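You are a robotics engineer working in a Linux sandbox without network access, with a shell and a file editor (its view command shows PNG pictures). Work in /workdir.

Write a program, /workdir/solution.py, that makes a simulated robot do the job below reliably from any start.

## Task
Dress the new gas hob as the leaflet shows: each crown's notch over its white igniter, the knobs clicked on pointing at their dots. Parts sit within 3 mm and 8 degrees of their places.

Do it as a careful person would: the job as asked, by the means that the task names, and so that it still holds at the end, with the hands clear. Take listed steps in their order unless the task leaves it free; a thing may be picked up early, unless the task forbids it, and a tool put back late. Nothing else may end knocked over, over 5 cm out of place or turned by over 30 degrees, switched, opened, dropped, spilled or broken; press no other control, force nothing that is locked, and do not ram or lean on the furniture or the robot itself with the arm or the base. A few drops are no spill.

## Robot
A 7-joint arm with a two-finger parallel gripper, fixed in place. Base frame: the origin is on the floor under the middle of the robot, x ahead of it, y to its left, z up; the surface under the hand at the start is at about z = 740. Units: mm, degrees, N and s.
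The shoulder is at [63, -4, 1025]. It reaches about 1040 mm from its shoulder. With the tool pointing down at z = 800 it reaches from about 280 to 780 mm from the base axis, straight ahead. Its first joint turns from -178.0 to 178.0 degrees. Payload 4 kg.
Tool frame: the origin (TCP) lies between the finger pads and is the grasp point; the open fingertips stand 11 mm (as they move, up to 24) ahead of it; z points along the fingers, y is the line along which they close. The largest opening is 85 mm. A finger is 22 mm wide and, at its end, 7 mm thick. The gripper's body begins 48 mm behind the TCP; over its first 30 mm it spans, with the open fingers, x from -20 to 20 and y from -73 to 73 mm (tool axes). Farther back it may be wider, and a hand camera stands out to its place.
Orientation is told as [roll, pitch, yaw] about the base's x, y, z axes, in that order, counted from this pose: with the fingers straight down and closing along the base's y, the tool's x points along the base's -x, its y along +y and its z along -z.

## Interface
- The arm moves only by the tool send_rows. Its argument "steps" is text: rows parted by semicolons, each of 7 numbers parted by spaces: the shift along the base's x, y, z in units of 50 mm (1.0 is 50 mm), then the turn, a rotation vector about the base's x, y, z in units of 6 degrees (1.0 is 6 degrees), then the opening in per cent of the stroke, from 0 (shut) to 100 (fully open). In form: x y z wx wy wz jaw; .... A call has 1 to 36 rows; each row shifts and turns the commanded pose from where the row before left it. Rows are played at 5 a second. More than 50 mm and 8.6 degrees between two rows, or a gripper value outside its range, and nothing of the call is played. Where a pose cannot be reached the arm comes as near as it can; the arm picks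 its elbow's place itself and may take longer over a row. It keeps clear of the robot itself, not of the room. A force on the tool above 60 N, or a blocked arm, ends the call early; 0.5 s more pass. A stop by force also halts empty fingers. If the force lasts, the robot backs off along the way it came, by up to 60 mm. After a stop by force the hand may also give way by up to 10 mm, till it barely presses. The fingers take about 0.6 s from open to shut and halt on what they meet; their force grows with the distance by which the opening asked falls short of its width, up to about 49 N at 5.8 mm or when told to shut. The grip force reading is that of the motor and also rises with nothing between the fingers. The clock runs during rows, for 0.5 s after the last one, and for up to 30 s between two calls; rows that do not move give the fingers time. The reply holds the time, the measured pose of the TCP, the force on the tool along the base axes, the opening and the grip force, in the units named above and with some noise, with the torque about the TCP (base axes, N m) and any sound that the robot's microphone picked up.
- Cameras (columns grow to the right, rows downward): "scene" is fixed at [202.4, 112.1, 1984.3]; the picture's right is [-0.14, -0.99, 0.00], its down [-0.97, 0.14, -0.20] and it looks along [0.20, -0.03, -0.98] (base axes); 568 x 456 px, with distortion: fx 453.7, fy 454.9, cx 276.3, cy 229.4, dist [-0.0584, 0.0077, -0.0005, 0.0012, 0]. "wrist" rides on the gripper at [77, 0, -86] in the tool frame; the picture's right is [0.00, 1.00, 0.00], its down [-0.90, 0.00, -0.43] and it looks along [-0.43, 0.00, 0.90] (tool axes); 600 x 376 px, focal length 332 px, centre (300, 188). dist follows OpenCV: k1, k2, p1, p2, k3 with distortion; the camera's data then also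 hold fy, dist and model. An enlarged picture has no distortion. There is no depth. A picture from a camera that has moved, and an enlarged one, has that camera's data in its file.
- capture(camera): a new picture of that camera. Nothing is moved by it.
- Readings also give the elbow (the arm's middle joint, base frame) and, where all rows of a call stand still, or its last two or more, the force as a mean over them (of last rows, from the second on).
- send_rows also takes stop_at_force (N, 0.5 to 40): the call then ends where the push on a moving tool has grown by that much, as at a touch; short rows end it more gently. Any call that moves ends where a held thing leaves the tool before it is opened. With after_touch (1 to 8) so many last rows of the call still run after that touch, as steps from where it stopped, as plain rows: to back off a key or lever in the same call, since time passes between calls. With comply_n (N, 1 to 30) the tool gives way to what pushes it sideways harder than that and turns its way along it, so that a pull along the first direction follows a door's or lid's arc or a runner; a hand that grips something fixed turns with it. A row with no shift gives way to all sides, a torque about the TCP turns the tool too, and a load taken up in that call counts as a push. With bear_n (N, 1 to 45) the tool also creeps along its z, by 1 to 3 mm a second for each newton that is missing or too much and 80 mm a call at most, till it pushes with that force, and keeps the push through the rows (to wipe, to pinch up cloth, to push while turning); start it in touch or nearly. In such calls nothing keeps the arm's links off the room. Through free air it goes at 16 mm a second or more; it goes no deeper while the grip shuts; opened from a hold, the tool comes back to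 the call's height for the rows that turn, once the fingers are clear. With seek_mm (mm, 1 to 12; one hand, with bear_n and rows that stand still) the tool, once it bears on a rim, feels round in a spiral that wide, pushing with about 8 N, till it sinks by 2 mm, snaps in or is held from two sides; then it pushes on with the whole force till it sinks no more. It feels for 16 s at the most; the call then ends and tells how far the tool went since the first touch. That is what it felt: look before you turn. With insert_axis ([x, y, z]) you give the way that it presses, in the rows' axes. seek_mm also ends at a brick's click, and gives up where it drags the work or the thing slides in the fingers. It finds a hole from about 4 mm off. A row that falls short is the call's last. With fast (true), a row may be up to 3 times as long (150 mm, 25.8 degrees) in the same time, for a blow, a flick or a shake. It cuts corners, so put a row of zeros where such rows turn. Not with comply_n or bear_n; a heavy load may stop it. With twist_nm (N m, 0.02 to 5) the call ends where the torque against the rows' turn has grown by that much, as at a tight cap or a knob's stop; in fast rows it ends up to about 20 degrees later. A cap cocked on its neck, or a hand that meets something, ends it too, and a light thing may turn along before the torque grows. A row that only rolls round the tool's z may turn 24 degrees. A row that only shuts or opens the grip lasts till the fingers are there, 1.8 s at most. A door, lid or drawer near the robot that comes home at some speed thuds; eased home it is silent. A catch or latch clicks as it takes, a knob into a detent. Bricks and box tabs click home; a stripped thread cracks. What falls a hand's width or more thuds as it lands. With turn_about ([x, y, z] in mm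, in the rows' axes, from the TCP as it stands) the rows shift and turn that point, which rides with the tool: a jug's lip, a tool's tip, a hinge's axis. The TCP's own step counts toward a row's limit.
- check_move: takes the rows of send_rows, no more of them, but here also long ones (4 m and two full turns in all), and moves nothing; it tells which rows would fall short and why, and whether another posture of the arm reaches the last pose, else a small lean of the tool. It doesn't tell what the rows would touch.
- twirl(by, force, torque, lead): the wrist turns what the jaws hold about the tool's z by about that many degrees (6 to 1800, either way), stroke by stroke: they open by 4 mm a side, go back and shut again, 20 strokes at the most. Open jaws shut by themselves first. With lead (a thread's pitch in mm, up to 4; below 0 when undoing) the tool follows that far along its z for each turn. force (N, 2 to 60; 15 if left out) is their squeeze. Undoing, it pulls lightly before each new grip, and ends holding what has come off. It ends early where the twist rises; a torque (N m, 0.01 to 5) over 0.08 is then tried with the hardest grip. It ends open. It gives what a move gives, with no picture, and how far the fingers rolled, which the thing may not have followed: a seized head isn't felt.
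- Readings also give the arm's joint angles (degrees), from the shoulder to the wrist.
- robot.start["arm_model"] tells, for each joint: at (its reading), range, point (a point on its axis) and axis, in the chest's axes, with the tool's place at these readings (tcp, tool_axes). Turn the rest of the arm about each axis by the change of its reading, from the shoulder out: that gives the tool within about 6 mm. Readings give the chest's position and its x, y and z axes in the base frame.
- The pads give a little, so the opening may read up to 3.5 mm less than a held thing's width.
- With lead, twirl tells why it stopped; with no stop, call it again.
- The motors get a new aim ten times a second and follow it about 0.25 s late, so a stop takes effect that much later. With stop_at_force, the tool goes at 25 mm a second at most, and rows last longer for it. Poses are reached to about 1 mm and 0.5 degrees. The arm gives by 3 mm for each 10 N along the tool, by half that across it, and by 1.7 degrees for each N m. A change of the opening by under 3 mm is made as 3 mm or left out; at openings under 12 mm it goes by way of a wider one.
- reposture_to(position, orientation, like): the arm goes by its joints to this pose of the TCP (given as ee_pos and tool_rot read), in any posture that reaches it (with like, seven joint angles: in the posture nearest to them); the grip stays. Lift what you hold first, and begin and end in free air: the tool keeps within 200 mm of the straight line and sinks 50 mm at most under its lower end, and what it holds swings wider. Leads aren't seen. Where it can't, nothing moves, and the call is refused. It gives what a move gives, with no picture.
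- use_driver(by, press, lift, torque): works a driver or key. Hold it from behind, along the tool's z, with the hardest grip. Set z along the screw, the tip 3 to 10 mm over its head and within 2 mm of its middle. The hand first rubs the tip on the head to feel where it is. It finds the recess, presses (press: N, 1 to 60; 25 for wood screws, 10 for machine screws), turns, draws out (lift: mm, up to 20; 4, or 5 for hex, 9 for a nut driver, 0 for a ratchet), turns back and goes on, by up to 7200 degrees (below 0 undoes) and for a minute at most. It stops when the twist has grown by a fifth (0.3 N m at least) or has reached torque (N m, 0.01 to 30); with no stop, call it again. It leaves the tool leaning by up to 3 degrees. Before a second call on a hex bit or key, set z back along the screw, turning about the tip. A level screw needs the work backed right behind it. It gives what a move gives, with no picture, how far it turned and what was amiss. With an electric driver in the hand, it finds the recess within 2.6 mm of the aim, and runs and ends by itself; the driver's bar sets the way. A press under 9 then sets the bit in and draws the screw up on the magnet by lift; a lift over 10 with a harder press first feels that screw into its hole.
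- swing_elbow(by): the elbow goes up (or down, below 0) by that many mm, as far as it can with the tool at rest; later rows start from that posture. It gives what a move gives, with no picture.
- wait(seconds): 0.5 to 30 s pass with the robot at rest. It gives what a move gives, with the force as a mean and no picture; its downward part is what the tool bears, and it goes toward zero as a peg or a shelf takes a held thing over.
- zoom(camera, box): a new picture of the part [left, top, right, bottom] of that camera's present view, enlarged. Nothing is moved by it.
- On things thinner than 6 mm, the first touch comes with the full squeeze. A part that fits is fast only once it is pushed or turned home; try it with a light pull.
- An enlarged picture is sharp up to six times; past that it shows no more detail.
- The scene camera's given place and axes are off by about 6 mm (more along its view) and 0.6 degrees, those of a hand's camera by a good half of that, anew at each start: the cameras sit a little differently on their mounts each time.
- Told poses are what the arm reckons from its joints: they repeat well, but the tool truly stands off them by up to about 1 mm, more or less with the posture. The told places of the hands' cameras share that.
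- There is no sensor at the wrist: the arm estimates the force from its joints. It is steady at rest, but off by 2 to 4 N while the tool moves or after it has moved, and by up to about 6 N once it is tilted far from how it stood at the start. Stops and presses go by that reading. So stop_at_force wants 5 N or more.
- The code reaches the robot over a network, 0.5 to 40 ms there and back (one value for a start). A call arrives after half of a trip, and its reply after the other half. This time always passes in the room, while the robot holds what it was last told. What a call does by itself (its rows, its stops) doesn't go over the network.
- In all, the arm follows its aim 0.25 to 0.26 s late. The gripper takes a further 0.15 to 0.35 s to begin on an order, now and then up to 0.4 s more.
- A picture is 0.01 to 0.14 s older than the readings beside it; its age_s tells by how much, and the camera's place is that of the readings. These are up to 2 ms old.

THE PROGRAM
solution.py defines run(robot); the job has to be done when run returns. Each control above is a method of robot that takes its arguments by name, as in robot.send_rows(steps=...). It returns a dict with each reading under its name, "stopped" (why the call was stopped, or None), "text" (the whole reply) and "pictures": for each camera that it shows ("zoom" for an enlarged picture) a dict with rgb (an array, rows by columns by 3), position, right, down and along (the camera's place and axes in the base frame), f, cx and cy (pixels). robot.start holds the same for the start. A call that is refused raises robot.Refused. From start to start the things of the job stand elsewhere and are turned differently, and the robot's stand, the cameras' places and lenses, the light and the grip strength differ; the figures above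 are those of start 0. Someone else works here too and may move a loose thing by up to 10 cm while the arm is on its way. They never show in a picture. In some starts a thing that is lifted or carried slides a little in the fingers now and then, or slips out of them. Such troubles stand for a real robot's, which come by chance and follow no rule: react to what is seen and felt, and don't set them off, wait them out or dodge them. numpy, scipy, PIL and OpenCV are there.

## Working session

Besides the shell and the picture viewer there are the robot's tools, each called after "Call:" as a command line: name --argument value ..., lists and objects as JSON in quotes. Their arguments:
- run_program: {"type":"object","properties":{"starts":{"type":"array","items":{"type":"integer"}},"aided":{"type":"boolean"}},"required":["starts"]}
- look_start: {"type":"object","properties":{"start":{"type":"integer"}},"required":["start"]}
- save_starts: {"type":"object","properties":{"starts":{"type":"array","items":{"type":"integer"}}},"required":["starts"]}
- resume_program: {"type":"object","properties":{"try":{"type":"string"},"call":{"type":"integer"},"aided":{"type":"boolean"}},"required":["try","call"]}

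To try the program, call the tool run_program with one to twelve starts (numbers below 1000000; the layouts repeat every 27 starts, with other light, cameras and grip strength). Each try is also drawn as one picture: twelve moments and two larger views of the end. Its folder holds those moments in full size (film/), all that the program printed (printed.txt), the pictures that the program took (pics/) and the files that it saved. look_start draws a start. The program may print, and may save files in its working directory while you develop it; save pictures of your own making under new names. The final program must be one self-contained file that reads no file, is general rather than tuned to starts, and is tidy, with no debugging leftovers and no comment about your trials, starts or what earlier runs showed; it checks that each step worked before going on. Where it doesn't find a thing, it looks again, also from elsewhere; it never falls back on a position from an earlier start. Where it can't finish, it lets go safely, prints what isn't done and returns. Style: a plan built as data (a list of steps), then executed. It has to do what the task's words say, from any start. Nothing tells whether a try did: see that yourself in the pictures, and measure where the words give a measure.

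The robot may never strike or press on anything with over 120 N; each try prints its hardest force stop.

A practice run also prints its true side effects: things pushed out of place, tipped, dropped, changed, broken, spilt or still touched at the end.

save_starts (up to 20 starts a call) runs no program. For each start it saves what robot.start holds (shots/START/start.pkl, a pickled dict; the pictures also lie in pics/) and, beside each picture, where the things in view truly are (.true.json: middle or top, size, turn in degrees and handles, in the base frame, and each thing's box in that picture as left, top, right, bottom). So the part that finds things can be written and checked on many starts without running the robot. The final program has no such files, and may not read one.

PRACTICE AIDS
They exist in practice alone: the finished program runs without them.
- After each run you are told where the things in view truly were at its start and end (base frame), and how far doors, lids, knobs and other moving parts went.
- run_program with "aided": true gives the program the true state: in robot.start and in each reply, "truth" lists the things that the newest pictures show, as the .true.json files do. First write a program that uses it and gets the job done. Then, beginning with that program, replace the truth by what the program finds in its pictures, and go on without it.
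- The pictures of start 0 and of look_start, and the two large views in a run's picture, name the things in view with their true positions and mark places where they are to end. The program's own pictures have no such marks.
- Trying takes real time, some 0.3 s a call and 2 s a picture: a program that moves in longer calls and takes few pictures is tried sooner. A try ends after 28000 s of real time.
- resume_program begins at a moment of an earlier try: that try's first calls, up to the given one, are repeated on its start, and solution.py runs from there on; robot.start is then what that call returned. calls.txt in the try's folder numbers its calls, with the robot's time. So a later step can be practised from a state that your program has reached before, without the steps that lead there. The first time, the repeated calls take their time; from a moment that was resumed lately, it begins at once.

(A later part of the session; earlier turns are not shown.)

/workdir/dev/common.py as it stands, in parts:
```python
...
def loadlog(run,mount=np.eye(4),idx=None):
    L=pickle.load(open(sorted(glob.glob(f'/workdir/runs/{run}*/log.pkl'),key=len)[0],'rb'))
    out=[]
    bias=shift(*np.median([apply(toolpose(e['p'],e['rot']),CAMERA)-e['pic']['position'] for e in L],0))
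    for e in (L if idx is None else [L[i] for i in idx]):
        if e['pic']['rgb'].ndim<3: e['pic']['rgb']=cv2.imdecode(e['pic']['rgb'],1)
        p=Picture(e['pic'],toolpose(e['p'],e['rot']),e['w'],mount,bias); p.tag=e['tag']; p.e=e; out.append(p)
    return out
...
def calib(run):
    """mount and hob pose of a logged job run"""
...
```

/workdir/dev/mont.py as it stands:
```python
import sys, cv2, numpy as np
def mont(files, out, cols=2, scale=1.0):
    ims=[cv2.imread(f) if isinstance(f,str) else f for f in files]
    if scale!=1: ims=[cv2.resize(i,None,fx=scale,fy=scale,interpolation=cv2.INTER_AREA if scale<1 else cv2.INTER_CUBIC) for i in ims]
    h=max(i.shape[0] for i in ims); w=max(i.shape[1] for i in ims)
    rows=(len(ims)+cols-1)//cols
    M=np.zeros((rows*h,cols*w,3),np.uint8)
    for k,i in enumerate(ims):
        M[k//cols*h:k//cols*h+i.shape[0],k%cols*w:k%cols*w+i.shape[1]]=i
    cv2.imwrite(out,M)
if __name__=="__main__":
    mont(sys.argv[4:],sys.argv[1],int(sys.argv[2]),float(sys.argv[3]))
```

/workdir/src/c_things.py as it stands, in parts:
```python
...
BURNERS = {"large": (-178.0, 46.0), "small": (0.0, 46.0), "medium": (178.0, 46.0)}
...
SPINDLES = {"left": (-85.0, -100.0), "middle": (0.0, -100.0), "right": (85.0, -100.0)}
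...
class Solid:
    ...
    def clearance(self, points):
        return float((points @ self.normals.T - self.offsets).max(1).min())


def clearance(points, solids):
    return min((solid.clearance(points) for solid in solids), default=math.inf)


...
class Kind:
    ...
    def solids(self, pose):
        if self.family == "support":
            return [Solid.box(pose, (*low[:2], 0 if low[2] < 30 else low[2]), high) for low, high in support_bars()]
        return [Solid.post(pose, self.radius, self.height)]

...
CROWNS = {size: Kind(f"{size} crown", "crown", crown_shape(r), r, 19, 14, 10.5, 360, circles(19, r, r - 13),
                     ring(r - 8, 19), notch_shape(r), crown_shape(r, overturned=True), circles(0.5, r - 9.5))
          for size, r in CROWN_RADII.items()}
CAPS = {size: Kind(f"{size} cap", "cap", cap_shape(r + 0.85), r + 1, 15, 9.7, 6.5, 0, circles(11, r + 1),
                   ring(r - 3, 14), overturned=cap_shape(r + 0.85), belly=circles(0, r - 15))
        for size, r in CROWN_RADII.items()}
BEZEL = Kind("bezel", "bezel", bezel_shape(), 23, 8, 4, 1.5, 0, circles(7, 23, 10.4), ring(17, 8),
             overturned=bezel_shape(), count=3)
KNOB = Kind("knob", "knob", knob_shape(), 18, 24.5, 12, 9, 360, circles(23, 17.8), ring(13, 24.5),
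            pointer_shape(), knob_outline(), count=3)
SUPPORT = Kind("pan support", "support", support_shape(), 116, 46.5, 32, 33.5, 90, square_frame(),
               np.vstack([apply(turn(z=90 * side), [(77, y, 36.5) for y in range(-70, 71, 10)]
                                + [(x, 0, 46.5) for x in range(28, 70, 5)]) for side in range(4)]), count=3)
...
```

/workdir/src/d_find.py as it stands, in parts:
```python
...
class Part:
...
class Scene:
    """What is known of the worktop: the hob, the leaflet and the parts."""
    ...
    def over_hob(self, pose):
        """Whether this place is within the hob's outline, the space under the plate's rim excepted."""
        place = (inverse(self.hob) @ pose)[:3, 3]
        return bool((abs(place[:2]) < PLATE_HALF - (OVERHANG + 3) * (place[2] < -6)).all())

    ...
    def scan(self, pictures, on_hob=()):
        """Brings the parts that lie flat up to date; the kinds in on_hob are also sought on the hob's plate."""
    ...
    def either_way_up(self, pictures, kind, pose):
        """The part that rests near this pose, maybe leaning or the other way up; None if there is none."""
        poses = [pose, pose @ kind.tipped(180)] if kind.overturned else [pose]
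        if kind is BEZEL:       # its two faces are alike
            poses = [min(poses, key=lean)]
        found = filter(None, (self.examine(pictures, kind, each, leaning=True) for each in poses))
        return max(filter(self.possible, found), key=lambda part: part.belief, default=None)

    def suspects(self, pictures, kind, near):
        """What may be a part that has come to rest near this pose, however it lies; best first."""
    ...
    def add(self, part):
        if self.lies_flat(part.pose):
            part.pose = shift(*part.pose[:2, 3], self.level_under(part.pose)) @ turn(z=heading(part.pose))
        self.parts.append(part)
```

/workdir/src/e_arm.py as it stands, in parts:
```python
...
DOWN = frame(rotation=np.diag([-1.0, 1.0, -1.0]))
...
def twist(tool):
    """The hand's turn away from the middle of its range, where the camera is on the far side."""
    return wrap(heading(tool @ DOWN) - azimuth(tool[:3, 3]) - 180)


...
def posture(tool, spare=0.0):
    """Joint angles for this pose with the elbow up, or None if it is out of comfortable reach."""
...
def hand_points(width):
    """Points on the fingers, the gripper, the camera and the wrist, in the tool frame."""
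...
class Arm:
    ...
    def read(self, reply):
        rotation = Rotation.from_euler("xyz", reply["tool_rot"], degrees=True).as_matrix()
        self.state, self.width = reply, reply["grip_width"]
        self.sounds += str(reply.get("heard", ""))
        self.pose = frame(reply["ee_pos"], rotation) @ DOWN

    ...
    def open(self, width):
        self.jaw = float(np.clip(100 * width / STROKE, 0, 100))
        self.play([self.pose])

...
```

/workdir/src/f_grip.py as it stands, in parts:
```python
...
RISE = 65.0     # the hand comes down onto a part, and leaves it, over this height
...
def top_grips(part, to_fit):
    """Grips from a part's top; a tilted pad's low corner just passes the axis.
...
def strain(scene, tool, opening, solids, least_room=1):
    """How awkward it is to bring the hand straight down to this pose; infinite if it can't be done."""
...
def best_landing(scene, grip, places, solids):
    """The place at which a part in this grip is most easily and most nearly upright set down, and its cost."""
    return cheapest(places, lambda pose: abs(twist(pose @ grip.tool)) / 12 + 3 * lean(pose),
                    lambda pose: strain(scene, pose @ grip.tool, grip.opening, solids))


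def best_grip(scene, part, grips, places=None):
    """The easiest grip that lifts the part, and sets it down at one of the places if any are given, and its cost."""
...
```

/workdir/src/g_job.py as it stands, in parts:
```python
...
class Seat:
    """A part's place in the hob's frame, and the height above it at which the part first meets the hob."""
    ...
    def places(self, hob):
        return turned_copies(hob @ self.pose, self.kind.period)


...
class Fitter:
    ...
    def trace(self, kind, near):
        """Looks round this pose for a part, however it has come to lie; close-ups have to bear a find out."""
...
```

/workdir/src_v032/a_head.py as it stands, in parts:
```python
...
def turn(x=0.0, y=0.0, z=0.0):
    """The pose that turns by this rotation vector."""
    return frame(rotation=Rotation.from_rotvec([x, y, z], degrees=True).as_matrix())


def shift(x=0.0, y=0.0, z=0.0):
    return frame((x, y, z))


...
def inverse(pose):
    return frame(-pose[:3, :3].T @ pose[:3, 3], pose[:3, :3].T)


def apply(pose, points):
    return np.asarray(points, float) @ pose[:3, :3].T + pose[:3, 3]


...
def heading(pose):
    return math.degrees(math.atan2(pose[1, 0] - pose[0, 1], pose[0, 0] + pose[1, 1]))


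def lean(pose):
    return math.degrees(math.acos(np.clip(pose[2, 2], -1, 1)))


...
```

Call:
run_program --starts '[1108,101,104,2218,1135,109]' --aided true

```text
start 1108: the program ran to its end; ended at 2465 s after 1177 calls; force stops 0; side effects: none; picture: runs/037_start1108/film.png
truly, at the start (base frame, mm): large burner crown middle [568.0, 142.0, 749.0], turned 44.0 degrees; small burner crown middle [679.0, 142.0, 749.0], turned -57.0 degrees; medium burner crown middle [505.0, 67.0, 749.0], turned -55.0 degrees; large burner cap middle [628.0, -99.0, 747.0], turned -97.0 degrees; small burner cap middle [545.0, -4.0, 747.0], turned -102.0 degrees; medium burner cap middle [698.0, -31.0, 747.0], turned -48.0 degrees; brass knob bezel middle [486.0, 549.0, 744.0], turned -44.0 degrees; brass knob bezel middle [520.0, 439.0, 744.0], turned -48.0 degrees; brass knob bezel middle [584.0, 403.0, 744.0], turned -29.0 degrees; pan support middle [19.0, 667.0, 763.0], turned -47.0 degrees; pan support middle [155.0, 804.0, 763.0], turned -45.0 degrees; pan support middle [387.0, 728.0, 763.0], turned 91.0 degrees; hob knob middle [669.0, 323.0, 752.0], turned 153.0 degrees; hob knob middle [779.0, 247.0, 752.0], turned -89.0 degrees; hob knob middle [755.0, 173.0, 752.0], turned -144.0 degrees; gas hob middle [326.0, 368.0, 772.0], turned -45.0 degrees
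truly, at the end (base frame, mm): small burner crown middle [358.0, 401.0, 794.0], turned -45.0 degrees; medium burner crown middle [484.0, 275.0, 794.0], turned -45.0 degrees; large burner cap middle [231.0, 527.0, 805.0], turned -103.0 degrees; small burner cap middle [357.0, 401.0, 805.0], turned 129.0 degrees; medium burner cap middle [484.0, 275.0, 805.0], turned 52.0 degrees; brass knob bezel middle [255.0, 297.0, 788.0], turned -72.0 degrees; brass knob bezel middle [315.0, 237.0, 788.0], turned -51.0 degrees; brass knob bezel middle [195.0, 358.0, 788.0], turned 38.0 degrees; pan support middle [231.0, 527.0, 807.0], turned -45.0 degrees; pan support middle [367.0, 418.0, 823.0], turned 45.0 degrees; pan support middle [373.0, 557.0, 797.0], turned 52.0 degrees; hob knob middle [254.0, 297.0, 805.0], turned -44.0 degrees; hob knob middle [315.0, 237.0, 805.0], turned -45.0 degrees; hob knob middle [194.0, 357.0, 805.0], turned -45.0 degrees; gas hob middle [326.0, 368.0, 772.0], turned -45.0 degrees; gas hob leaflet middle [755.0, 524.0, 873.0], turned -41.0 degrees
the large crown slipped out of the fingers; trying again
the small crown slipped out of the fingers; trying again
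the medium crown slipped out of the fingers; trying again
the large cap slipped out of the fingers; trying again
the small cap slipped out of the fingers; trying again
the small cap slipped out of the fingers; trying again
the small cap slipped out of the fingers; trying again
the medium cap slipped out of the fingers; trying again
the bezel slipped out of the fingers; trying again
the bezel slipped out of the fingers; trying again
the bezel wasn't between the fingers; trying again
the bezel slipped out of the fingers; trying again
the knob slipped out of the fingers; trying again
the knob slipped out of the fingers; trying again
the knob slipped out of the fingers; trying again
the pan support slipped out of the fingers; trying again
the pan support slipped out of the fingers; trying again
the pan support slipped out of the fingers; trying again
the pan support can't be made out in the fingers; trying again
there is no clear way; trying again
there is no clear way; trying again
there is no clear way; trying again
there is no clear way; trying again
there is no clear way; trying again
Stopped: a step hasn't worked in 8 attempts. Not done:
- stand a pan support over the small burner
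- stand a pan support over the medium burner
- check the finished hob

start 101: the program ran to its end; ended at 2066 s after 1035 calls; force stops 0; side effects: none; picture: runs/037_start101/film.png
truly, at the start (base frame, mm): large burner crown middle [590.0, 121.0, 749.0], turned 97.0 degrees; small burner crown middle [663.0, 189.0, 749.0], turned -119.0 degrees; medium burner crown middle [484.0, 42.0, 749.0], turned 135.0 degrees; large burner cap middle [559.0, -24.0, 747.0], turned -53.0 degrees; small burner cap middle [812.0, 131.0, 747.0], turned 49.0 degrees; medium burner cap middle [721.0, -10.0, 747.0], turned 43.0 degrees; brass knob bezel middle [464.0, 503.0, 744.0], turned 130.0 degrees; brass knob bezel middle [579.0, 444.0, 744.0], turned 62.0 degrees; brass knob bezel middle [715.0, 95.0, 744.0], turned -164.0 degrees; pan support middle [21.0, 678.0, 763.0], turned -174.0 degrees; pan support middle [219.0, 858.0, 763.0], turned -86.0 degrees; pan support middle [428.0, 718.0, 763.0], turned 62.0 degrees; hob knob middle [678.0, 369.0, 752.0], turned 131.0 degrees; hob knob middle [698.0, 287.0, 752.0], turned -165.0 degrees; hob knob middle [765.0, 200.0, 752.0], turned -101.0 degrees
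truly, at the end (base frame, mm): large burner crown middle [232.0, 527.0, 794.0], turned -45.0 degrees; medium burner crown middle [484.0, 275.0, 794.0], turned -44.0 degrees; large burner cap middle [232.0, 528.0, 805.0], turned 29.0 degrees; small burner cap middle [358.0, 400.0, 805.0], turned 88.0 degrees; medium burner cap middle [484.0, 275.0, 805.0], turned 102.0 degrees; brass knob bezel middle [255.0, 297.0, 788.0], turned 134.0 degrees; brass knob bezel middle [315.0, 237.0, 788.0], turned 70.0 degrees; brass knob bezel middle [195.0, 357.0, 788.0], turned -141.0 degrees; pan support middle [232.0, 527.0, 807.0], turned -135.0 degrees; pan support middle [484.0, 274.0, 807.0], turned 135.0 degrees; pan support middle [359.0, 401.0, 807.0], turned 45.0 degrees; hob knob middle [315.0, 237.0, 805.0], turned -45.0 degrees; hob knob middle [255.0, 297.0, 805.0], turned -45.0 degrees; hob knob middle [194.0, 357.0, 805.0], turned -45.0 degrees; gas hob middle [326.0, 368.0, 772.0], turned -45.0 degrees
the large crown slipped out of the fingers; trying again
the medium crown slipped out of the fingers; trying again
the medium crown slipped out of the fingers; trying again
the large cap slipped out of the fingers; trying again
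the small cap slipped out of the fingers; trying again
the medium cap slipped out of the fingers; trying again
the bezel slipped out of the fingers; trying again
the bezel slipped out of the fingers; trying again
the bezel slipped out of the fingers; trying again
the bezel slipped out of the fingers; trying again
the bezel slipped out of the fingers; trying again
the knob slipped out of the fingers; trying again
the knob slipped out of the fingers; trying again
the knob slipped out of the fingers; trying again
the pan support slipped out of the fingers; trying again
the pan support slipped out of the fingers; trying again
the pan support slipped out of the fingers; trying again
the pan support slipped out of the fingers; trying again
The hob is dressed.

start 104: the program ran to its end; ended at 2172 s after 1071 calls; force stops 0; side effects: none; picture: runs/037_start104/film.png
truly, at the start (base frame, mm): large burner crown middle [26.0, -590.0, 749.0], turned -115.0 degrees; small burner crown middle [119.0, -631.0, 749.0], turned 4.0 degrees; medium burner crown middle [-41.0, -515.0, 749.0], turned 59.0 degrees; large burner cap middle [23.0, -813.0, 747.0], turned -170.0 degrees; small burner cap middle [-53.0, -651.0, 747.0], turned 4.0 degrees; medium burner cap middle [-112.0, -573.0, 747.0], turned -60.0 degrees; brass knob bezel middle [503.0, -495.0, 744.0], turned 23.0 degrees; brass knob bezel middle [430.0, -452.0, 744.0], turned 46.0 degrees; brass knob bezel middle [434.0, -546.0, 744.0], turned 133.0 degrees; pan support middle [562.0, 29.0, 763.0], turned -54.0 degrees; pan support middle [700.0, -142.0, 763.0], turned -40.0 degrees; pan support middle [670.0, -423.0, 763.0], turned 177.0 degrees; hob knob middle [264.0, -625.0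, 752.0], turned -36.0 degrees; hob knob middle [214.0, -704.0, 752.0], turned 28.0 degrees; hob knob middle [234.0, -769.0, 752.0], turned -124.0 degrees; gas hob middle [297.0, -326.0, 772.0], turned -135.0 degrees
truly, at the end (base frame, mm): large burner crown middle [456.0, -232.0, 794.0], turned -135.0 degrees; medium burner crown middle [204.0, -485.0, 794.0], turned -135.0 degrees; large burner cap middle [456.0, -233.0, 805.0], turned -146.0 degrees; small burner cap middle [329.0, -357.0, 805.0], turned 49.0 degrees; medium burner cap middle [204.0, -485.0, 805.0], turned -7.0 degrees; brass knob bezel middle [226.0, -255.0, 788.0], turned -30.0 degrees; brass knob bezel middle [287.0, -195.0, 788.0], turned 77.0 degrees; brass knob bezel middle [166.0, -315.0, 788.0], turned 167.0 degrees; pan support middle [203.0, -485.0, 807.0], turned -135.0 degrees; pan support middle [456.0, -232.0, 807.0], turned -45.0 degrees; pan support middle [330.0, -358.0, 807.0], turned 135.0 degrees; hob knob middle [286.0, -195.0, 805.0], turned -135.0 degrees; hob knob middle [226.0, -255.0, 805.0], turned -134.0 degrees; hob knob middle [166.0, -315.0, 805.0], turned -135.0 degrees; gas hob middle [297.0, -326.0, 772.0], turned -135.0 degrees
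the large crown slipped out of the fingers; trying again
the small crown slipped out of the fingers; trying again
the medium crown slipped out of the fingers; trying again
the large cap slipped out of the fingers; trying again
the large cap wasn't between the fingers; trying again
the large cap lies where it can't be lifted; trying again
the medium cap slipped out of the fingers; trying again
the bezel slipped out of the fingers; trying again
the bezel slipped out of the fingers; trying again
the bezel slipped out of the fingers; trying again
the knob slipped out of the fingers; trying again
the knob slipped out of the fingers; trying again
the knob slipped out of the fingers; trying again
the pan support slipped out of the fingers; trying again
the pan support slipped out of the fingers; trying again
The hob is dressed.

start 2218: the program ran to its end; ended at 2051 s after 1054 calls; force stops 0; side effects: none; picture: runs/037_start2218/film.png
truly, at the start (base frame, mm): large burner crown middle [117.0, -505.0, 749.0], turned 129.0 degrees; small burner crown middle [149.0, -596.0, 749.0], turned 95.0 degrees; medium burner crown middle [-4.0, -427.0, 749.0], turned 109.0 degrees; large burner cap middle [16.0, -542.0, 747.0], turned 139.0 degrees; small burner cap middle [-70.0, -494.0, 747.0], turned -15.0 degrees; medium burner cap middle [52.0, -674.0, 747.0], turned 47.0 degrees; brass knob bezel middle [493.0, -510.0, 744.0], turned -140.0 degrees; brass knob bezel middle [523.0, -411.0, 744.0], turned -34.0 degrees; brass knob bezel middle [427.0, -467.0, 744.0], turned -34.0 degrees; pan support middle [630.0, 104.0, 763.0], turned 36.0 degrees; pan support middle [865.0, -64.0, 763.0], turned -30.0 degrees; pan support middle [756.0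, -368.0, 763.0], turned 151.0 degrees; hob knob middle [353.0, -570.0, 752.0], turned -174.0 degrees; hob knob middle [313.0, -623.0, 752.0], turned 66.0 degrees; hob knob middle [192.0, -692.0, 752.0], turned 34.0 degrees; gas hob middle [368.0, -255.0, 772.0], turned -135.0 degrees
truly, at the end (base frame, mm): large burner crown middle [527.0, -162.0, 794.0], turned -135.0 degrees; medium burner crown middle [275.0, -414.0, 794.0], turned -135.0 degrees; large burner cap middle [527.0, -162.0, 805.0], turned -101.0 degrees; small burner cap middle [400.0, -287.0, 805.0], turned 147.0 degrees; medium burner cap middle [274.0, -414.0, 805.0], turned 102.0 degrees; brass knob bezel middle [237.0, -245.0, 788.0], turned -43.0 degrees; brass knob bezel middle [358.0, -124.0, 788.0], turned -43.0 degrees; brass knob bezel middle [298.0, -184.0, 788.0], turned -7.0 degrees; pan support middle [526.0, -162.0, 807.0], turned -45.0 degrees; pan support middle [275.0, -414.0, 807.0], turned -45.0 degrees; pan support middle [400.0, -288.0, 807.0], turned 135.0 degrees; hob knob middle [357.0, -124.0, 805.0], turned -135.0 degrees; hob knob middle [297.0, -184.0, 805.0], turned -135.0 degrees; hob knob middle [237.0, -244.0, 805.0], turned -135.0 degrees; gas hob middle [368.0, -255.0, 772.0], turned -135.0 degrees
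the large crown slipped out of the fingers; trying again
the medium crown slipped out of the fingers; trying again
the large cap slipped out of the fingers; trying again
the small cap slipped out of the fingers; trying again
the small cap lies where it can't be lifted; trying again
the medium cap slipped out of the fingers; trying again
the bezel slipped out of the fingers; trying again
the bezel wasn't between the fingers; trying again
the bezel slipped out of the fingers; trying again
the bezel slipped out of the fingers; trying again
the knob slipped out of the fingers; trying again
the knob slipped out of the fingers; trying again
the knob slipped out of the fingers; trying again
the pan support slipped out of the fingers; trying again
the pan support slipped out of the fingers; trying again
the pan support slipped out of the fingers; trying again
The hob is dressed.

start 1135: the program ran to its end; ended at 2089 s after 1047 calls; force stops 0; side effects: none; picture: runs/037_start1135/film.png
truly, at the start (base frame, mm): large burner crown middle [568.0, 142.0, 749.0], turned 44.0 degrees; small burner crown middle [679.0, 142.0, 749.0], turned -57.0 degrees; medium burner crown middle [505.0, 67.0, 749.0], turned -55.0 degrees; large burner cap middle [628.0, -99.0, 747.0], turned -97.0 degrees; small burner cap middle [545.0, -4.0, 747.0], turned -102.0 degrees; medium burner cap middle [698.0, -31.0, 747.0], turned -48.0 degrees; brass knob bezel middle [486.0, 549.0, 744.0], turned -44.0 degrees; brass knob bezel middle [520.0, 439.0, 744.0], turned -48.0 degrees; brass knob bezel middle [584.0, 403.0, 744.0], turned -29.0 degrees; pan support middle [19.0, 667.0, 763.0], turned -47.0 degrees; pan support middle [155.0, 804.0, 763.0],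 turned -45.0 degrees; pan support middle [387.0, 728.0, 763.0], turned 91.0 degrees; hob knob middle [669.0, 323.0, 752.0], turned 153.0 degrees; hob knob middle [779.0, 247.0, 752.0], turned -89.0 degrees; hob knob middle [755.0, 173.0, 752.0], turned -144.0 degrees; gas hob middle [326.0, 368.0, 772.0], turned -45.0 degrees
truly, at the end (base frame, mm): large burner crown middle [233.0, 526.0, 794.0], turned -44.0 degrees; medium burner crown middle [484.0, 275.0, 794.0], turned -46.0 degrees; large burner cap middle [233.0, 525.0, 805.0], turned -22.0 degrees; small burner cap middle [358.0, 400.0, 805.0], turned 89.0 degrees; medium burner cap middle [484.0, 275.0, 805.0], turned 8.0 degrees; brass knob bezel middle [315.0, 238.0, 788.0], turned -44.0 degrees; brass knob bezel middle [255.0, 298.0, 788.0], turned -40.0 degrees; brass knob bezel middle [194.0, 357.0, 788.0], turned 15.0 degrees; pan support middle [233.0, 526.0, 807.0], turned -135.0 degrees; pan support middle [484.0, 275.0, 807.0], turned -135.0 degrees; pan support middle [357.0, 401.0, 807.0], turned 45.0 degrees; hob knob middle [255.0, 297.0, 805.0], turned -44.0 degrees; hob knob middle [315.0, 237.0, 805.0], turned -44.0 degrees; hob knob middle [194.0, 357.0, 805.0], turned -45.0 degrees; gas hob middle [326.0, 368.0, 772.0], turned -45.0 degrees
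the large crown slipped out of the fingers; trying again
the small crown slipped out of the fingers; trying again
the medium crown slipped out of the fingers; trying again
the large cap slipped out of the fingers; trying again
the small cap slipped out of the fingers; trying again
the small cap slipped out of the fingers; trying again
the medium cap slipped out of the fingers; trying again
the bezel slipped out of the fingers; trying again
the bezel slipped out of the fingers; trying again
the knob slipped out of the fingers; trying again
the knob slipped out of the fingers; trying again
the pan support slipped out of the fingers; trying again
the pan support slipped out of the fingers; trying again
The hob is dressed.

start 109: the program ran to its end; ended at 1780 s after 940 calls; force stops 0; side effects: none; picture: runs/037_start109/film.png
truly, at the start (base frame, mm): large burner crown middle [568.0, 142.0, 749.0], turned 44.0 degrees; small burner crown middle [679.0, 142.0, 749.0], turned -57.0 degrees; medium burner crown middle [505.0, 67.0, 749.0], turned -55.0 degrees; large burner cap middle [628.0, -99.0, 747.0], turned -97.0 degrees; small burner cap middle [545.0, -4.0, 747.0], turned -102.0 degrees; medium burner cap middle [698.0, -31.0, 747.0], turned -48.0 degrees; brass knob bezel middle [486.0, 549.0, 744.0], turned -44.0 degrees; brass knob bezel middle [520.0, 439.0, 744.0], turned -48.0 degrees; brass knob bezel middle [584.0, 403.0, 744.0], turned -29.0 degrees; pan support middle [19.0, 667.0, 763.0], turned -47.0 degrees; pan support middle [155.0, 804.0, 763.0], turned -45.0 degrees; pan support middle [387.0, 728.0, 763.0], turned 91.0 degrees; hob knob middle [669.0, 323.0, 752.0], turned 153.0 degrees; hob knob middle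 [779.0, 247.0, 752.0], turned -89.0 degrees; hob knob middle [755.0, 173.0, 752.0], turned -144.0 degrees
truly, at the end (base frame, mm): large burner crown middle [232.0, 527.0, 794.0], turned -44.0 degrees; medium burner crown middle [484.0, 275.0, 794.0], turned -45.0 degrees; large burner cap middle [232.0, 527.0, 805.0], turned -27.0 degrees; small burner cap middle [357.0, 400.0, 805.0], turned -98.0 degrees; medium burner cap middle [484.0, 275.0, 805.0], turned -2.0 degrees; brass knob bezel middle [315.0, 237.0, 788.0], turned -69.0 degrees; brass knob bezel middle [255.0, 298.0, 788.0], turned -50.0 degrees; brass knob bezel middle [195.0, 357.0, 788.0], turned 9.0 degrees; pan support middle [232.0, 526.0, 807.0], turned -45.0 degrees; pan support middle [484.0, 275.0, 807.0], turned -135.0 degrees; pan support middle [358.0, 401.0, 807.0], turned 45.0 degrees; hob knob middle [255.0, 297.0, 805.0], turned -46.0 degrees; hob knob middle [315.0, 237.0, 805.0], turned -45.0 degrees; hob knob middle [194.0, 357.0, 805.0], turned -45.0 degrees; gas hob middle [326.0, 368.0, 772.0], turned -45.0 degrees
the large crown slipped out of the fingers; trying again
the small crown slipped out of the fingers; trying again
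the medium crown slipped out of the fingers; trying again
the large cap slipped out of the fingers; trying again
the small cap slipped out of the fingers; trying again
the bezel slipped out of the fingers; trying again
the bezel slipped out of the fingers; trying again
the bezel slipped out of the fingers; trying again
the knob slipped out of the fingers; trying again
the knob slipped out of the fingers; trying again
the pan support slipped out of the fingers; trying again
the pan support slipped out of the fingers; trying again
the pan support slipped out of the fingers; trying again
The hob is dressed.
```

```bash
cd /workdir; cp dev/final_v032.py solution.py; grep -n "INJ pan" runs/037_start1108/trace.txt; L=$(grep -n "INJ pan" runs/037_start1108/trace.txt | tail -1 | cut -d: -f1); tail -n +$L runs/037_start1108/trace.txt | grep -v -E "capture|zoom" | cut -c1-190 | head -130
```

```text
1446:   # INJ pan support [-307.09, 38.7, 47.45]
1524:   # INJ pan support [-43.46, 115.89, 68.48]
   # INJ pan support [-43.46, 115.89, 68.48]
1051 2256.7 send 1  [354.3, 447.1, 909.0] [0.1, 16.4, -123.4] F [1.8, -2.7, -0.5] w 0.0 q [58, 28, 2, 99, -1, 36, 1]  {'mean force': [1.71, -2.72, -0.54]}
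   # slip [376.85, 481.08, 852.46]
   # TROUBLE the pan support slipped out of the fingers
1052 2258.4 send 6  [354.2, 447.1, 948.7] [0.1, 16.5, -123.4] F [1.3, -1.9, -1.5] w 0.0 q [58, 25, 2, 96, -1, 43, 1]  
1053 2261.8 send 14  [422.1, 457.8, 1090.2] [-0.1, 10.0, 151.9] F [0.9, -2.3, -1.1] w 84.8 q [67, 40, 26, 44, -7, 97, -75]  
1055 2265.2 send 14  [403.8, 523.2, 1090.3] [0.4, 9.8, -123.7] F [1.7, -1.6, -1.1] w 84.8 q [59, 38, 5, 44, -3, 88, 1]  
1057 2268.5 send 14  [336.7, 512.7, 1091.7] [0.2, 10.0, -38.3] F [2.8, -3.3, -0.2] w 84.8 q [51, 40, -14, 43, -1, 96, 80]  
   # suspect pan support [386.17, 543.65, 807.31] 20.02 0.85
1059 2303.8 send 24  [412.4, 529.8, 1036.6] [-0.3, 9.9, 154.1] F [0.9, -1.8, -1.0] w 84.8 q [68, 50, 25, 34, -9, 97, -79]  
1062 2307.2 send 14  [400.8, 569.6, 1037.2] [0.4, 10.0, -121.0] F [1.8, -3.0, -1.4] w 84.8 q [62, 45, 7, 42, -5, 83, 2]  
1065 2310.6 send 14  [361.8, 560.8, 1036.9] [0.0, 10.0, -35.8] F [0.7, -2.6, -1.7] w 84.8 q [53, 50, -13, 32, 0, 97, 82]  
   # traced pan support [386.22, 543.31, 807.74] -29.23 20.03 0.92
1068 2314.4 send 13  [221.9, 496.7, 894.1] [0.0, 25.1, -108.0] F [0.4, -3.4, -0.5] w 84.8 q [77, 25, 7, 113, -12, 18, 11]  
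   #    hob_in [0.03, -0.15, 0.26, -0.06] 0.55 253
   # REVIEWED pan support 0.44 -0.11 0.09 0.27 0.86 
1071 2316.4 send 7  [338.5, 375.6, 907.0] [-0.3, 24.8, -126.6] F [0.8, -1.7, 0.7] w 84.8 q [61, 18, 10, 121, -14, 17, 14]  
   #    hob_in [0.35, -0.11, 0.31, 0.01] 0.53 735
   # REVIEWED small cap 0.14 0.21 0.07 0.0 0.92 
1074 2318.4 send 7  [221.5, 496.7, 906.8] [0.5, 24.6, -108.0] F [2.8, -2.6, -1.0] w 84.8 q [80, 24, 10, 111, -11, 21, 10]  
   #    hob_in [0.05, -0.07, 0.39, -0.1] 0.53 286
   # REVIEWED large cap 0.87 -1.1 0.06 0.0 0.85 
   # choose pan support [376.51, 538.23, 777.68] -29.23 -90 11 True 57.11
1077 2320.6 send 7  [360.9, 510.9, 966.7] [-0.2, 25.2, -120.8] F [0.2, -2.7, -0.9] w 84.8 q [68, 27, 13, 93, -12, 36, 10]  
   # choose pan support [376.51, 538.23, 777.68] -29.23 -90 11 True 57.11
1079 2322.7 send 7  [374.7, 512.5, 907.6] [-10.3, -1.0, -120.4] F [1.3, -2.9, -0.9] w 26.9 q [57, 48, 8, 60, -17, 76, 13]  
   # pick sight [376.67, 537.94, 777.48] -29.17 0.85
1082 2324.3 send 5  [375.5, 512.2, 870.4] [-10.8, -1.1, -120.4] F [1.0, -1.7, -0.8] w 26.9 q [57, 50, 9, 63, -19, 71, 15]  
1083 2326.4 send 8 {'stop_at_force': 8} [375.3, 512.7, 842.4] [-10.4, -0.6, -120.9] F [2.0, -2.7, -1.0] w 26.9 q [57, 51, 9, 66, -19, 66, 16]  
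1084 2327.7 send 1  [375.3, 512.7, 842.6] [-10.5, -0.5, -120.9] F [2.0, -2.3, -0.9] w 6.8 q [57, 51, 9, 66, -19, 66, 16]  {'mean force': [1.91, -2.65, -0.84]}
   # gripped 6.8 [[0.26, -0.38, -0.36], [-0.15, 0.23, 0.3]]
1085 2329.1 send 6  [375.7, 513.0, 893.9] [-10.4, -0.5, -120.9] F [2.2, -2.5, 0.2] w 0.0 q [57, 48, 9, 62, -18, 73, 14] stopped in row 6: the held thing left the tool; the commanded pose is 
   # slip [376.96, 538.3, 828.8]
   # TROUBLE the pan support slipped out of the fingers
1086 2330.8 send 6  [375.8, 512.7, 934.1] [-10.4, -0.5, -120.9] F [1.0, -2.1, -1.5] w 0.0 q [57, 46, 9, 58, -17, 78, 12]  
1087 2334.2 send 14  [422.5, 516.6, 1045.9] [0.0, 10.0, 154.3] F [1.3, -1.4, -1.8] w 84.8 q [69, 49, 34, 34, -15, 98, -75]  
1088 2336.4 repo 1  [422.4, 516.9, 1046.0] [0.2, 10.1, 154.4] F [1.7, -2.7, -1.5] w 84.8 q [60, 48, 0, 33, 10, 98, -84]  
1090 2339.8 send 14  [402.6, 582.0, 1046.9] [-0.1, 9.6, -120.7] F [1.7, -3.7, -2.2] w 84.8 q [55, 49, -17, 33, 14, 89, -5]  
1092 2343.2 send 14  [335.0, 567.8, 1046.7] [0.1, 10.1, -35.4] F [1.7, -2.3, -0.1] w 84.8 q [50, 51, -35, 33, 17, 98, 74]  
1093 2345.5 repo 1  [335.0, 567.9, 1046.9] [-0.2, 10.2, -35.6] F [1.5, -2.6, -1.0] w 84.8 q [59, 48, 0, 33, -10, 98, 84]  
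   # suspect pan support [373.34, 549.47, 806.91] 19.72 0.87
1095 2381.0 send 25  [399.3, 537.2, 1036.1] [0.0, 10.1, 155.3] F [0.4, -2.5, -2.0] w 84.8 q [72, 51, 37, 34, -18, 98, -75]  
1096 2383.4 repo 1  [399.1, 536.8, 1036.4] [-0.1, 10.1, 155.2] F [1.5, -1.4, -1.6] w 84.8 q [63, 49, 1, 34, 9, 97, -86]  
1099 2386.8 send 14  [387.7, 575.8, 1036.0] [0.3, 10.0, -119.5] F [2.0, -2.8, -0.6] w 84.8 q [54, 46, -18, 42, 14, 84, -6]  
1102 2390.1 send 14  [348.9, 565.5, 1037.1] [0.2, 9.9, -34.7] F [1.3, -3.3, -1.6] w 84.8 q [49, 52, -35, 32, 18, 97, 76]  
1103 2392.4 repo 1  [348.9, 565.5, 1037.0] [0.2, 10.1, -34.6] F [1.4, -2.6, -0.5] w 84.8 q [58, 49, 0, 34, -10, 97, 86]  
   # traced pan support [373.37, 549.6, 807.1] -36.59 19.79 0.91
1106 2396.2 send 13  [221.8, 496.1, 893.4] [0.0, 24.8, -108.5] F [1.2, -1.8, -0.4] w 84.8 q [83, 25, 15, 113, -22, 19, 20]  
   #    hob_in [0.2, -0.15, 0.23, -0.05] 0.48 260
   # REVIEWED pan support 0.67 -0.04 0.05 0.19 0.9 
1109 2398.2 send 7  [338.7, 376.4, 907.0] [0.1, 25.0, -126.6] F [2.2, -3.0, -0.2] w 84.8 q [70, 18, 21, 121, -25, 18, 24]  
   #    hob_in [0.14, -0.36, 0.01, 0.03] 0.57 743
   # REVIEWED small cap 0.44 0.12 0.03 0.0 0.93 
1112 2400.3 send 7  [222.5, 496.7, 907.0] [0.0, 24.6, -108.0] F [2.2, -3.4, 0.7] w 84.8 q [84, 24, 16, 111, -20, 22, 19]  
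   #    hob_in [0.37, -0.28, 0.11, -0.12] 0.51 262
   # REVIEWED large cap 1.12 -0.66 0.06 0.0 0.81 
   # choose pan support [155.97, 805.15, 740.01] 44.72 180 24 True 35.87
1115 2403.1 send 10  [151.8, 774.0, 929.1] [0.4, 24.9, -96.5] F [1.1, -3.4, 0.2] w 84.8 q [89, 54, 17, 48, -17, 55, 8]  
   # choose pan support [156.07, 804.53, 740.01] 44.66 180 24 True 35.88
1117 2405.5 send 8  [124.0, 773.4, 860.8] [-0.2, 24.3, -135.3] F [1.6, -3.1, -0.4] w 27.2 q [102, 66, 36, 40, -17, 61, -40]  
   # pick sight [155.91, 804.51, 740.25] 44.67 0.91
1120 2407.0 send 5  [124.1, 773.3, 824.0] [0.1, 23.9, -135.6] F [1.8, -3.0, -0.5] w 27.2 q [102, 68, 35, 41, -17, 59, -41]  
1121 2409.1 send 8 {'stop_at_force': 8} [125.3, 774.5, 796.0] [0.1, 23.9, -135.1] F [1.3, -2.6, 0.5] w 27.2 q [102, 70, 34, 42, -18, 56, -41]  
1122 2410.4 send 1  [125.0, 774.5, 797.0] [0.1, 23.9, -135.2] F [1.2, -2.6, 0.1] w 6.8 q [102, 70, 34, 42, -18, 56, -41]  {'mean force': [1.24, -2.62, 0.12]}
   # gripped 6.8 [[-0.22, -0.76, -1.31], [0.14, -0.01, -0.09]]
1123 2412.2 send 6  [124.8, 774.2, 846.0] [0.1, 23.5, -135.1] F [1.6, -3.2, -6.5] w 6.8 q [101, 67, 34, 39, -16, 62, -40]  
1124 2419.1 send 31  [389.5, 371.1, 870.7] [0.5, 25.1, -44.5] F [0.8, -4.1, -0.6] w 7.1 q [24, 40, -15, 91, -19, 55, 111]  
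   #    hold [[1.06, 0.25, 0.04], [1.11, -0.46, -0.08]] 0.85
   #    hob_in [0.35, -0.12, 0.27, 0.05] 0.66 314
   #    miss 2.47 30.89 2.27 0.06
1127 2420.7 send 5  [388.9, 370.8, 854.7] [-1.2, 23.2, -45.8] F [1.1, -5.4, 5.9] w 7.1 q [26, 41, -14, 91, -17, 54, 108]  
   #    hold [[0.44, 1.23, 0.52], [2.27, 1.49, -0.27]] 0.44
   #    hold [[-4.56, 4.96, 6.09], [7.52, 7.24, -0.22]] 0.82
   #    hob_in [0.3, -0.22, -0.01, 0.03] 0.7 221
   #    miss 5.73 19.89 10.22 0.75
1132 2422.3 send 5  [386.4, 373.3, 855.4] [-1.0, 12.9, -45.4] F [1.9, -5.9, 6.0] w 7.1 q [36, 38, -8, 91, -10, 53, 99]  
   #    hold [[0.44, -0.15, 0.8], [1.83, 2.53, -0.32]] 0.38
   #    hold [[-4.65, 3.51, 4.65], [3.31, 7.2, 1.81]] 0.47
   #    hob_in [0.3, -0.36, -0.02, 0.03] 0.41 61
   #    miss 4.96 17.47 7.82 1.42
1137 2423.8 send 4  [383.4, 374.6, 855.4] [1.3, 5.7, -46.1] F [4.3, -3.0, 7.0] w 7.1 q [44, 36, -2, 94, -6, 48, 92]  
   #    hold [[-0.03, -1.32, 1.69], [0.32, 2.3, 0.31]] 0.23
   #    hold [[-4.08, 1.8, 5.13], [3.38, 6.55, 0.83]] 0.45
   #    hob_in [0.24, -0.19, 0.07, -0.04] 0.31 138
   #    miss 4.58 17.14 7.61 1.28
1142 2425.3 send 4  [379.5, 374.9, 857.1] [4.5, -1.3, -47.4] F [5.7, -1.0, 10.4] w 7.1 q [53, 34, 3, 98, 0, 44, 83]  
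1143 2426.7 send 7 {'stop_at_force': 12} [380.6, 375.1, 855.1] [3.8, -1.7, -47.2] F [0.1, -3.8, -0.9] w 7.1 q [53, 34, 3, 97, 0, 45, 82] stopped in row 5: the force on the tool changed by as
   #    hold [[0.97, -2.49, -0.09], [-0.13, 1.61, -0.05]] 0.23
   #    hold [[0.82, -1.29, 2.78], [4.14, 1.57, -1.54]] 0.41
   #    hob_in [0.18, -0.37, 0.12, -0.03] 0.43 242
   # lowered 2.23 14.83 3.97 1.55 [0.1, -3.8, -0.9] 
1148 2428.2 send 4  [381.2, 375.8, 867.9] [4.5, -1.6, -47.3] F [0.9, -1.9, -7.0] w 6.8 q [53, 33, 3, 97, 1, 46, 82]  
   #    hold [[-2.65, 4.81, 3.73], [3.82, 0.31, -0.32]] 0.77
   #    hob_in [0.05, -0.24, 0.08, 0.04] 0.56 345
   #    miss 5.92 31.2 8.16 1.88
1151 2429.8 send 5  [380.4, 378.2, 854.3] [0.7, -8.0, -45.2] F [2.9, -4.3, -0.9] w 6.8 q [58, 37, 6, 92, 6, 51, 78]  
   #    hold [[1.79, -0.56, 1.75], [3.18, 2.17, -0.38]] 0.33
   #    hold [[-3.13, 0.83, 2.3], [6.34, 7.42, -1.32]] 0.6
   #    hob_in [-0.05, -0.39, 0.18, 0.0] 0.47 283
   #    miss 2.75 15.71 10.19 1.5
1156 2431.5 send 5  [378.4, 383.4, 854.7] [0.8, -17.9, -44.3] F [3.7, -5.2, -1.4] w 7.1 q [68, 40, 11, 90, 13, 55, 69]  
   #    hold [[1.61, -0.18, 3.11], [4.09, 3.37, -0.27]] 0.3
   #    hold [[-0.52, -7.13, -0.6], [5.21, 3.89, 0.66]] 0.39
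   #    hob_in [-0.46, 0.29, 0.01, 0.05] 0.39 222
   #    miss 8.06 10.47 6.72 0.09
1161 2433.1 send 5  [375.0, 390.8, 855.1] [-1.2, -25.4, -45.0] F [8.2, -12.2, -2.4] w 7.1 q [73, 44, 14, 85, 16, 62, 64]  
   #    hold [[-0.13, 1.42, 2.24], [4.22, 3.04, -2.68]] 0.29
   #    hold [[1.64, -3.11, 2.22], [5.28, 4.87, -3.6]] 0.34
1166 2434.0 send 1  [375.0, 390.9, 855.0] [-1.2, -25.4, -45.0] F [8.2, -12.0, -2.4] w 7.1 q [73, 44, 14, 85, 16, 62, 64]  {'mean force': [8.25, -11.94, -2.66]}
   # TROUBLE the pan support can't be made out in the fingers
1167 2435.7 send 6  [371.9, 396.0, 893.4] [-1.0, -25.7, -44.2] F [5.8, -4.2, -7.5] w 6.8 q [75, 41, 16, 82, 15, 67, 66]  
   # aside ([156.0, 805.0, 740.0], 0, 24)
   # TROUBLE there is no clear way
1168 2438.3 send 6  [369.6, 398.7, 934.4] [-0.8, -25.2, -43.2] F [2.3, -3.3, -7.9] w 6.8 q [75, 38, 15, 80, 16, 72, 68]  
   # aside ([156.0, 805.0, 740.0], 0, 24)
   # TROUBLE there is no clear way
1169 2440.9 send 6  [370.1, 397.8, 974.6] [-0.8, -25.2, -43.3] F [1.6, -2.2, -7.7] w 6.8 q [74, 36, 15, 76, 16, 77, 70]  
   # aside ([156.0, 805.0, 740.0], 0, 24)
   # TROUBLE there is no clear way
1170 2443.3 send 6  [369.8, 398.0, 1014.6] [-0.9, -25.2, -43.2] F [1.4, -2.5, -7.9] w 6.8 q [74, 34, 14, 72, 16, 83, 72]  
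   # aside ([156.0, 805.0, 740.0], 0, 24)
   # TROUBLE there is no clear way
1171 2445.7 send 6  [369.6, 398.3, 1054.1] [-0.8, -25.2, -43.2] F [1.8, -1.3, -8.6] w 6.8 q [74, 33, 14, 66, 17, 90, 74]  
   # aside ([156.0, 805.0, 740.0], 0, 24)
   # TROUBLE there is no clear way
1172 2448.0 send 6  [369.7, 398.3, 1094.1] [-0.9, -25.2, -43.2] F [1.6, -2.2, -7.7] w 6.8 q [73, 32, 14, 60, 17, 96, 76]  
   # aside ([156.0, 805.0, 740.0], 0, 24)
1173 2454.2 send 26 {'stop_at_force': 8} [370.1, 398.1, 992.8] [-0.9, -25.2, -43.2] F [1.5, -3.1, -6.4] w 6.8 q [74, 35, 14, 74, 16, 80, 71]  
1174 2459.7 send 25 {'stop_at_force': 8} [370.2, 398.9, 896.8] [0.1, -24.4, -44.1] F [1.6, -3.5, 0.2] w 7.7 q [74, 40, 15, 83, 15, 66, 66]  
1175 2461.6 send 1  [369.9, 399.2, 897.2] [0.8, -24.3, -44.8] F [0.1, -2.1, -1.0] w 19.6 q [75, 40, 15, 84, 15, 65, 66]  {'mean force': [0.12, -2.42, -2.05]}
```

View /workdir/runs/037_start1108/film.png

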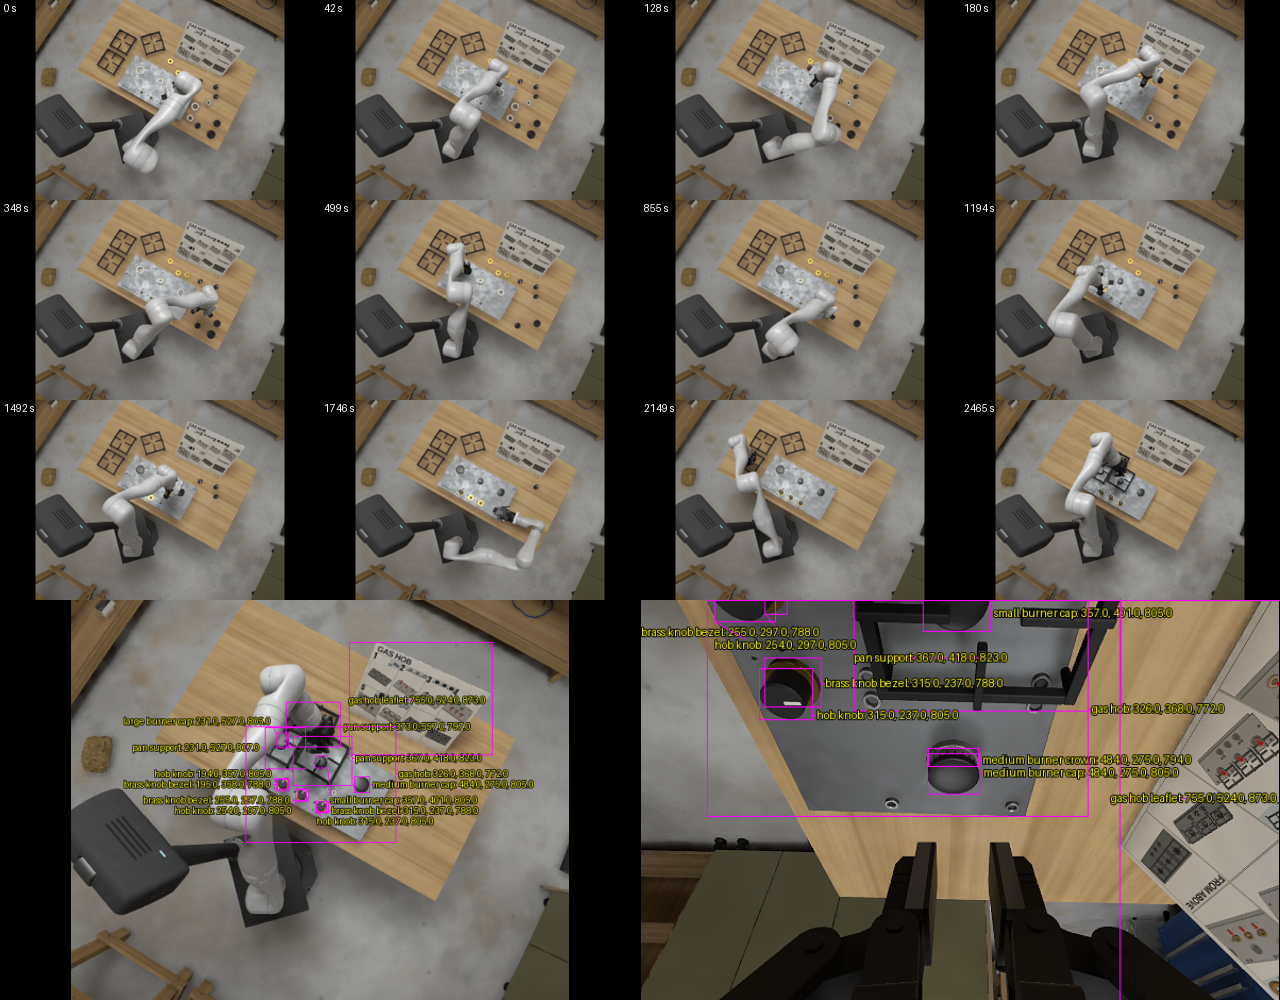

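```bash
cd /workdir/dev; grep -n "def calib" -A14 common.py; grep -n -E "^(1097|1098|1100|1101|1104|1105|1089|1091|1094) " ../runs/037_start1108/trace.txt; cat > m34.py <<'E'
from common import *
run='037_start1108'
hob,m=calib(run)
tr=open(f'../runs/{run}/trace.txt').read().split('\n')
ix=lambda *ns:[int(l.split()[-1]) for l in tr if l.split() and l.split()[0] in map(str,ns)]
W=loadlog(run,m,idx=[1,2,3]); sc=Scene(hob,W)
def fitted(k,p): sc.parts.append(Part(k,hob@p,1,True))
for s,at in BURNERS.items(): fitted(CROWNS[s],shift(*at,1)); fitted(CAPS[s],shift(*at,13.7))
for at in SPINDLES.values(): fitted(BEZEL,shift(*at,0)); fitted(KNOB,shift(*at,9))
fitted(SUPPORT,shift(*BURNERS['large'],0))
wide=loadlog(run,m,idx=ix(1089,1091,1094)); close=loadlog(run,m,idx=ix(1098,1101,1105))
print([ (t['centre'],t['yaw'],t['tilt']) for t in close[0].e['truth'] if t['name']=='pan support'])
s=sc.suspects(wide,SUPPORT,shift(376.96,538.3,828.8)@turn(z=-29))[0]
p=sc.either_way_up(close,SUPPORT,s.pose); sc.add(p); print(p.pose[:3,3],lean(p.pose),heading(p.pose),(inverse(hob)@p.pose)[:3,3],sc.over_hob(p.pose))
sc.scan(wide); print([(q.pose[:3,3],q.belief) for q in sc.parts if q.kind is SUPPORT])
seat=Seat(SUPPORT,shift(*BURNERS['small'],0),6)
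print(best_grip(sc,p,top_grips(p,True),seat.places(hob))[1])
around=sc.solids(p,on_hob=sc.over_hob(p.pose))
for g in top_grips(p,True):
    tool=p.pose@g.tool; hand=apply(tool,hand_points(g.opening)); body=hand[hand_points(g.opening)[:,2]<-45]
    print(round(twist(tool)),round(lean(tool@DOWN)),'gr',round(clearance(hand,sc.ground),1),round(clearance(body,sc.ground)),'room',round(clearance(hand,around),1),'post',posture(tool,8) is not None,posture(shift(z=RISE)@tool,2) is not None,round(strain(sc,tool,g.opening,around,3),1),round(best_landing(sc,g,seat.places(hob),sc.solids(p,on_hob=True))[1],1))
E
python3 m34.py
```

```text
67:def calib(run):
68-    """mount and hob pose of a logged job run"""
69-    import re
70-    d=sorted(glob.glob(f'/workdir/runs/{run}*/trace.txt'),key=len)[0]; tr=open(d).read().split('\n')
71-    i=[k for k,l in enumerate(tr) if l.startswith('   # hob [')][0]
72-    v=[float(x) for x in re.findall(r'-?\d+\.?\d*',tr[i])]
73-    n=sum(' capture ' in l for l in tr[:i])
74-    hob,m,_=calibrate(loadlog(run,idx=range(n-6,n)),shift(*v[:3])@turn(z=v[3]),0.05)
75-    return hob,m
76-def note(*a): print('   #',*[np.round(x,2).tolist() if isinstance(x,(np.ndarray,float,tuple)) else x for x in a])
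1579:1089 capture 479
1581:1091 capture 480
1584:1094 capture 481
1588:1097 capture 482
1589:1098 zoom 483
1591:1100 capture 484
1592:1101 zoom 485
1595:1104 capture 486
1596:1105 zoom 487
[([231.0, 526.0, 807.0], -45.0, 0), ([155.0, 804.0, 763.0], -45.0, 0), ([370.0, 548.0, 799.0], 55.0, 20)]
[362.78 545.66 777.  ] 19.795257885223876 -36.58739056001297 [-98.68 151.91  -7.06] False
[(array([231.8 , 526.84, 784.08]), 1), (array([362.78, 545.66, 777.  ]), 0.9154294593266885)]
inf
87 20 gr 20.5 77 room 20.5 post False False inf 27.6
174 20 gr 36.2 76 room 36.2 post False False inf 27.6
-99 20 gr 26.3 83 room 7.8 post False False inf 27.6
-7 20 gr 27.6 85 room 0.7 post True True inf 27.6
86 25 gr 19.1 72 room 19.1 post False False inf 19.4
175 27 gr 36.8 76 room 36.7 post False False inf 19.4
-99 17 gr 26.6 87 room 8.8 post False False inf 19.4
-7 14 gr 29.1 90 room 0.7 post True True inf 19.4
85 31 gr 17.7 66 room 17.7 post False False inf 13.2
175 34 gr 37.6 78 room 21.3 post False False inf 13.2
-98 18 gr 25.9 86 room 8.5 post False False inf 13.2
-8 10 gr 30.6 94 room 0.5 post True True inf 13.2
84 38 gr 16.5 63 room 16.5 post False False inf 17.8
176 42 gr 38.5 82 room 9.6 post False False inf 17.8
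-97 21 gr 24.4 82 room 7.4 post False False inf 17.8
-9 12 gr 29.5 91 room -0.9 post True True inf 17.8
83 45 gr 15.3 56 room 15.3 post False False inf 17.2
177 50 gr 39.7 79 room 7.4 post False False inf 17.2
-96 27 gr 23.0 76 room 6.3 post False False inf 17.2
-10 18 gr 28.0 87 room -2.4 post True True inf 17.2
81 53 gr 14.3 47 room 14.3 post False True inf 16.4
178 58 gr 40.9 70 room 11.6 post False False inf 16.4
-95 33 gr 22.4 70 room 5.0 post False False inf 16.4
-11 25 gr 26.6 81 room -3.9 post True True inf 16.4
80 60 gr 13.4 39 room 13.4 post False True inf 15.4
179 65 gr 42.3 60 room 16.8 post False False inf 15.4
-94 40 gr 22.2 62 room 3.7 post False False inf 15.4
-11 32 gr 25.2 74 room -4.5 post False True inf 15.4
```

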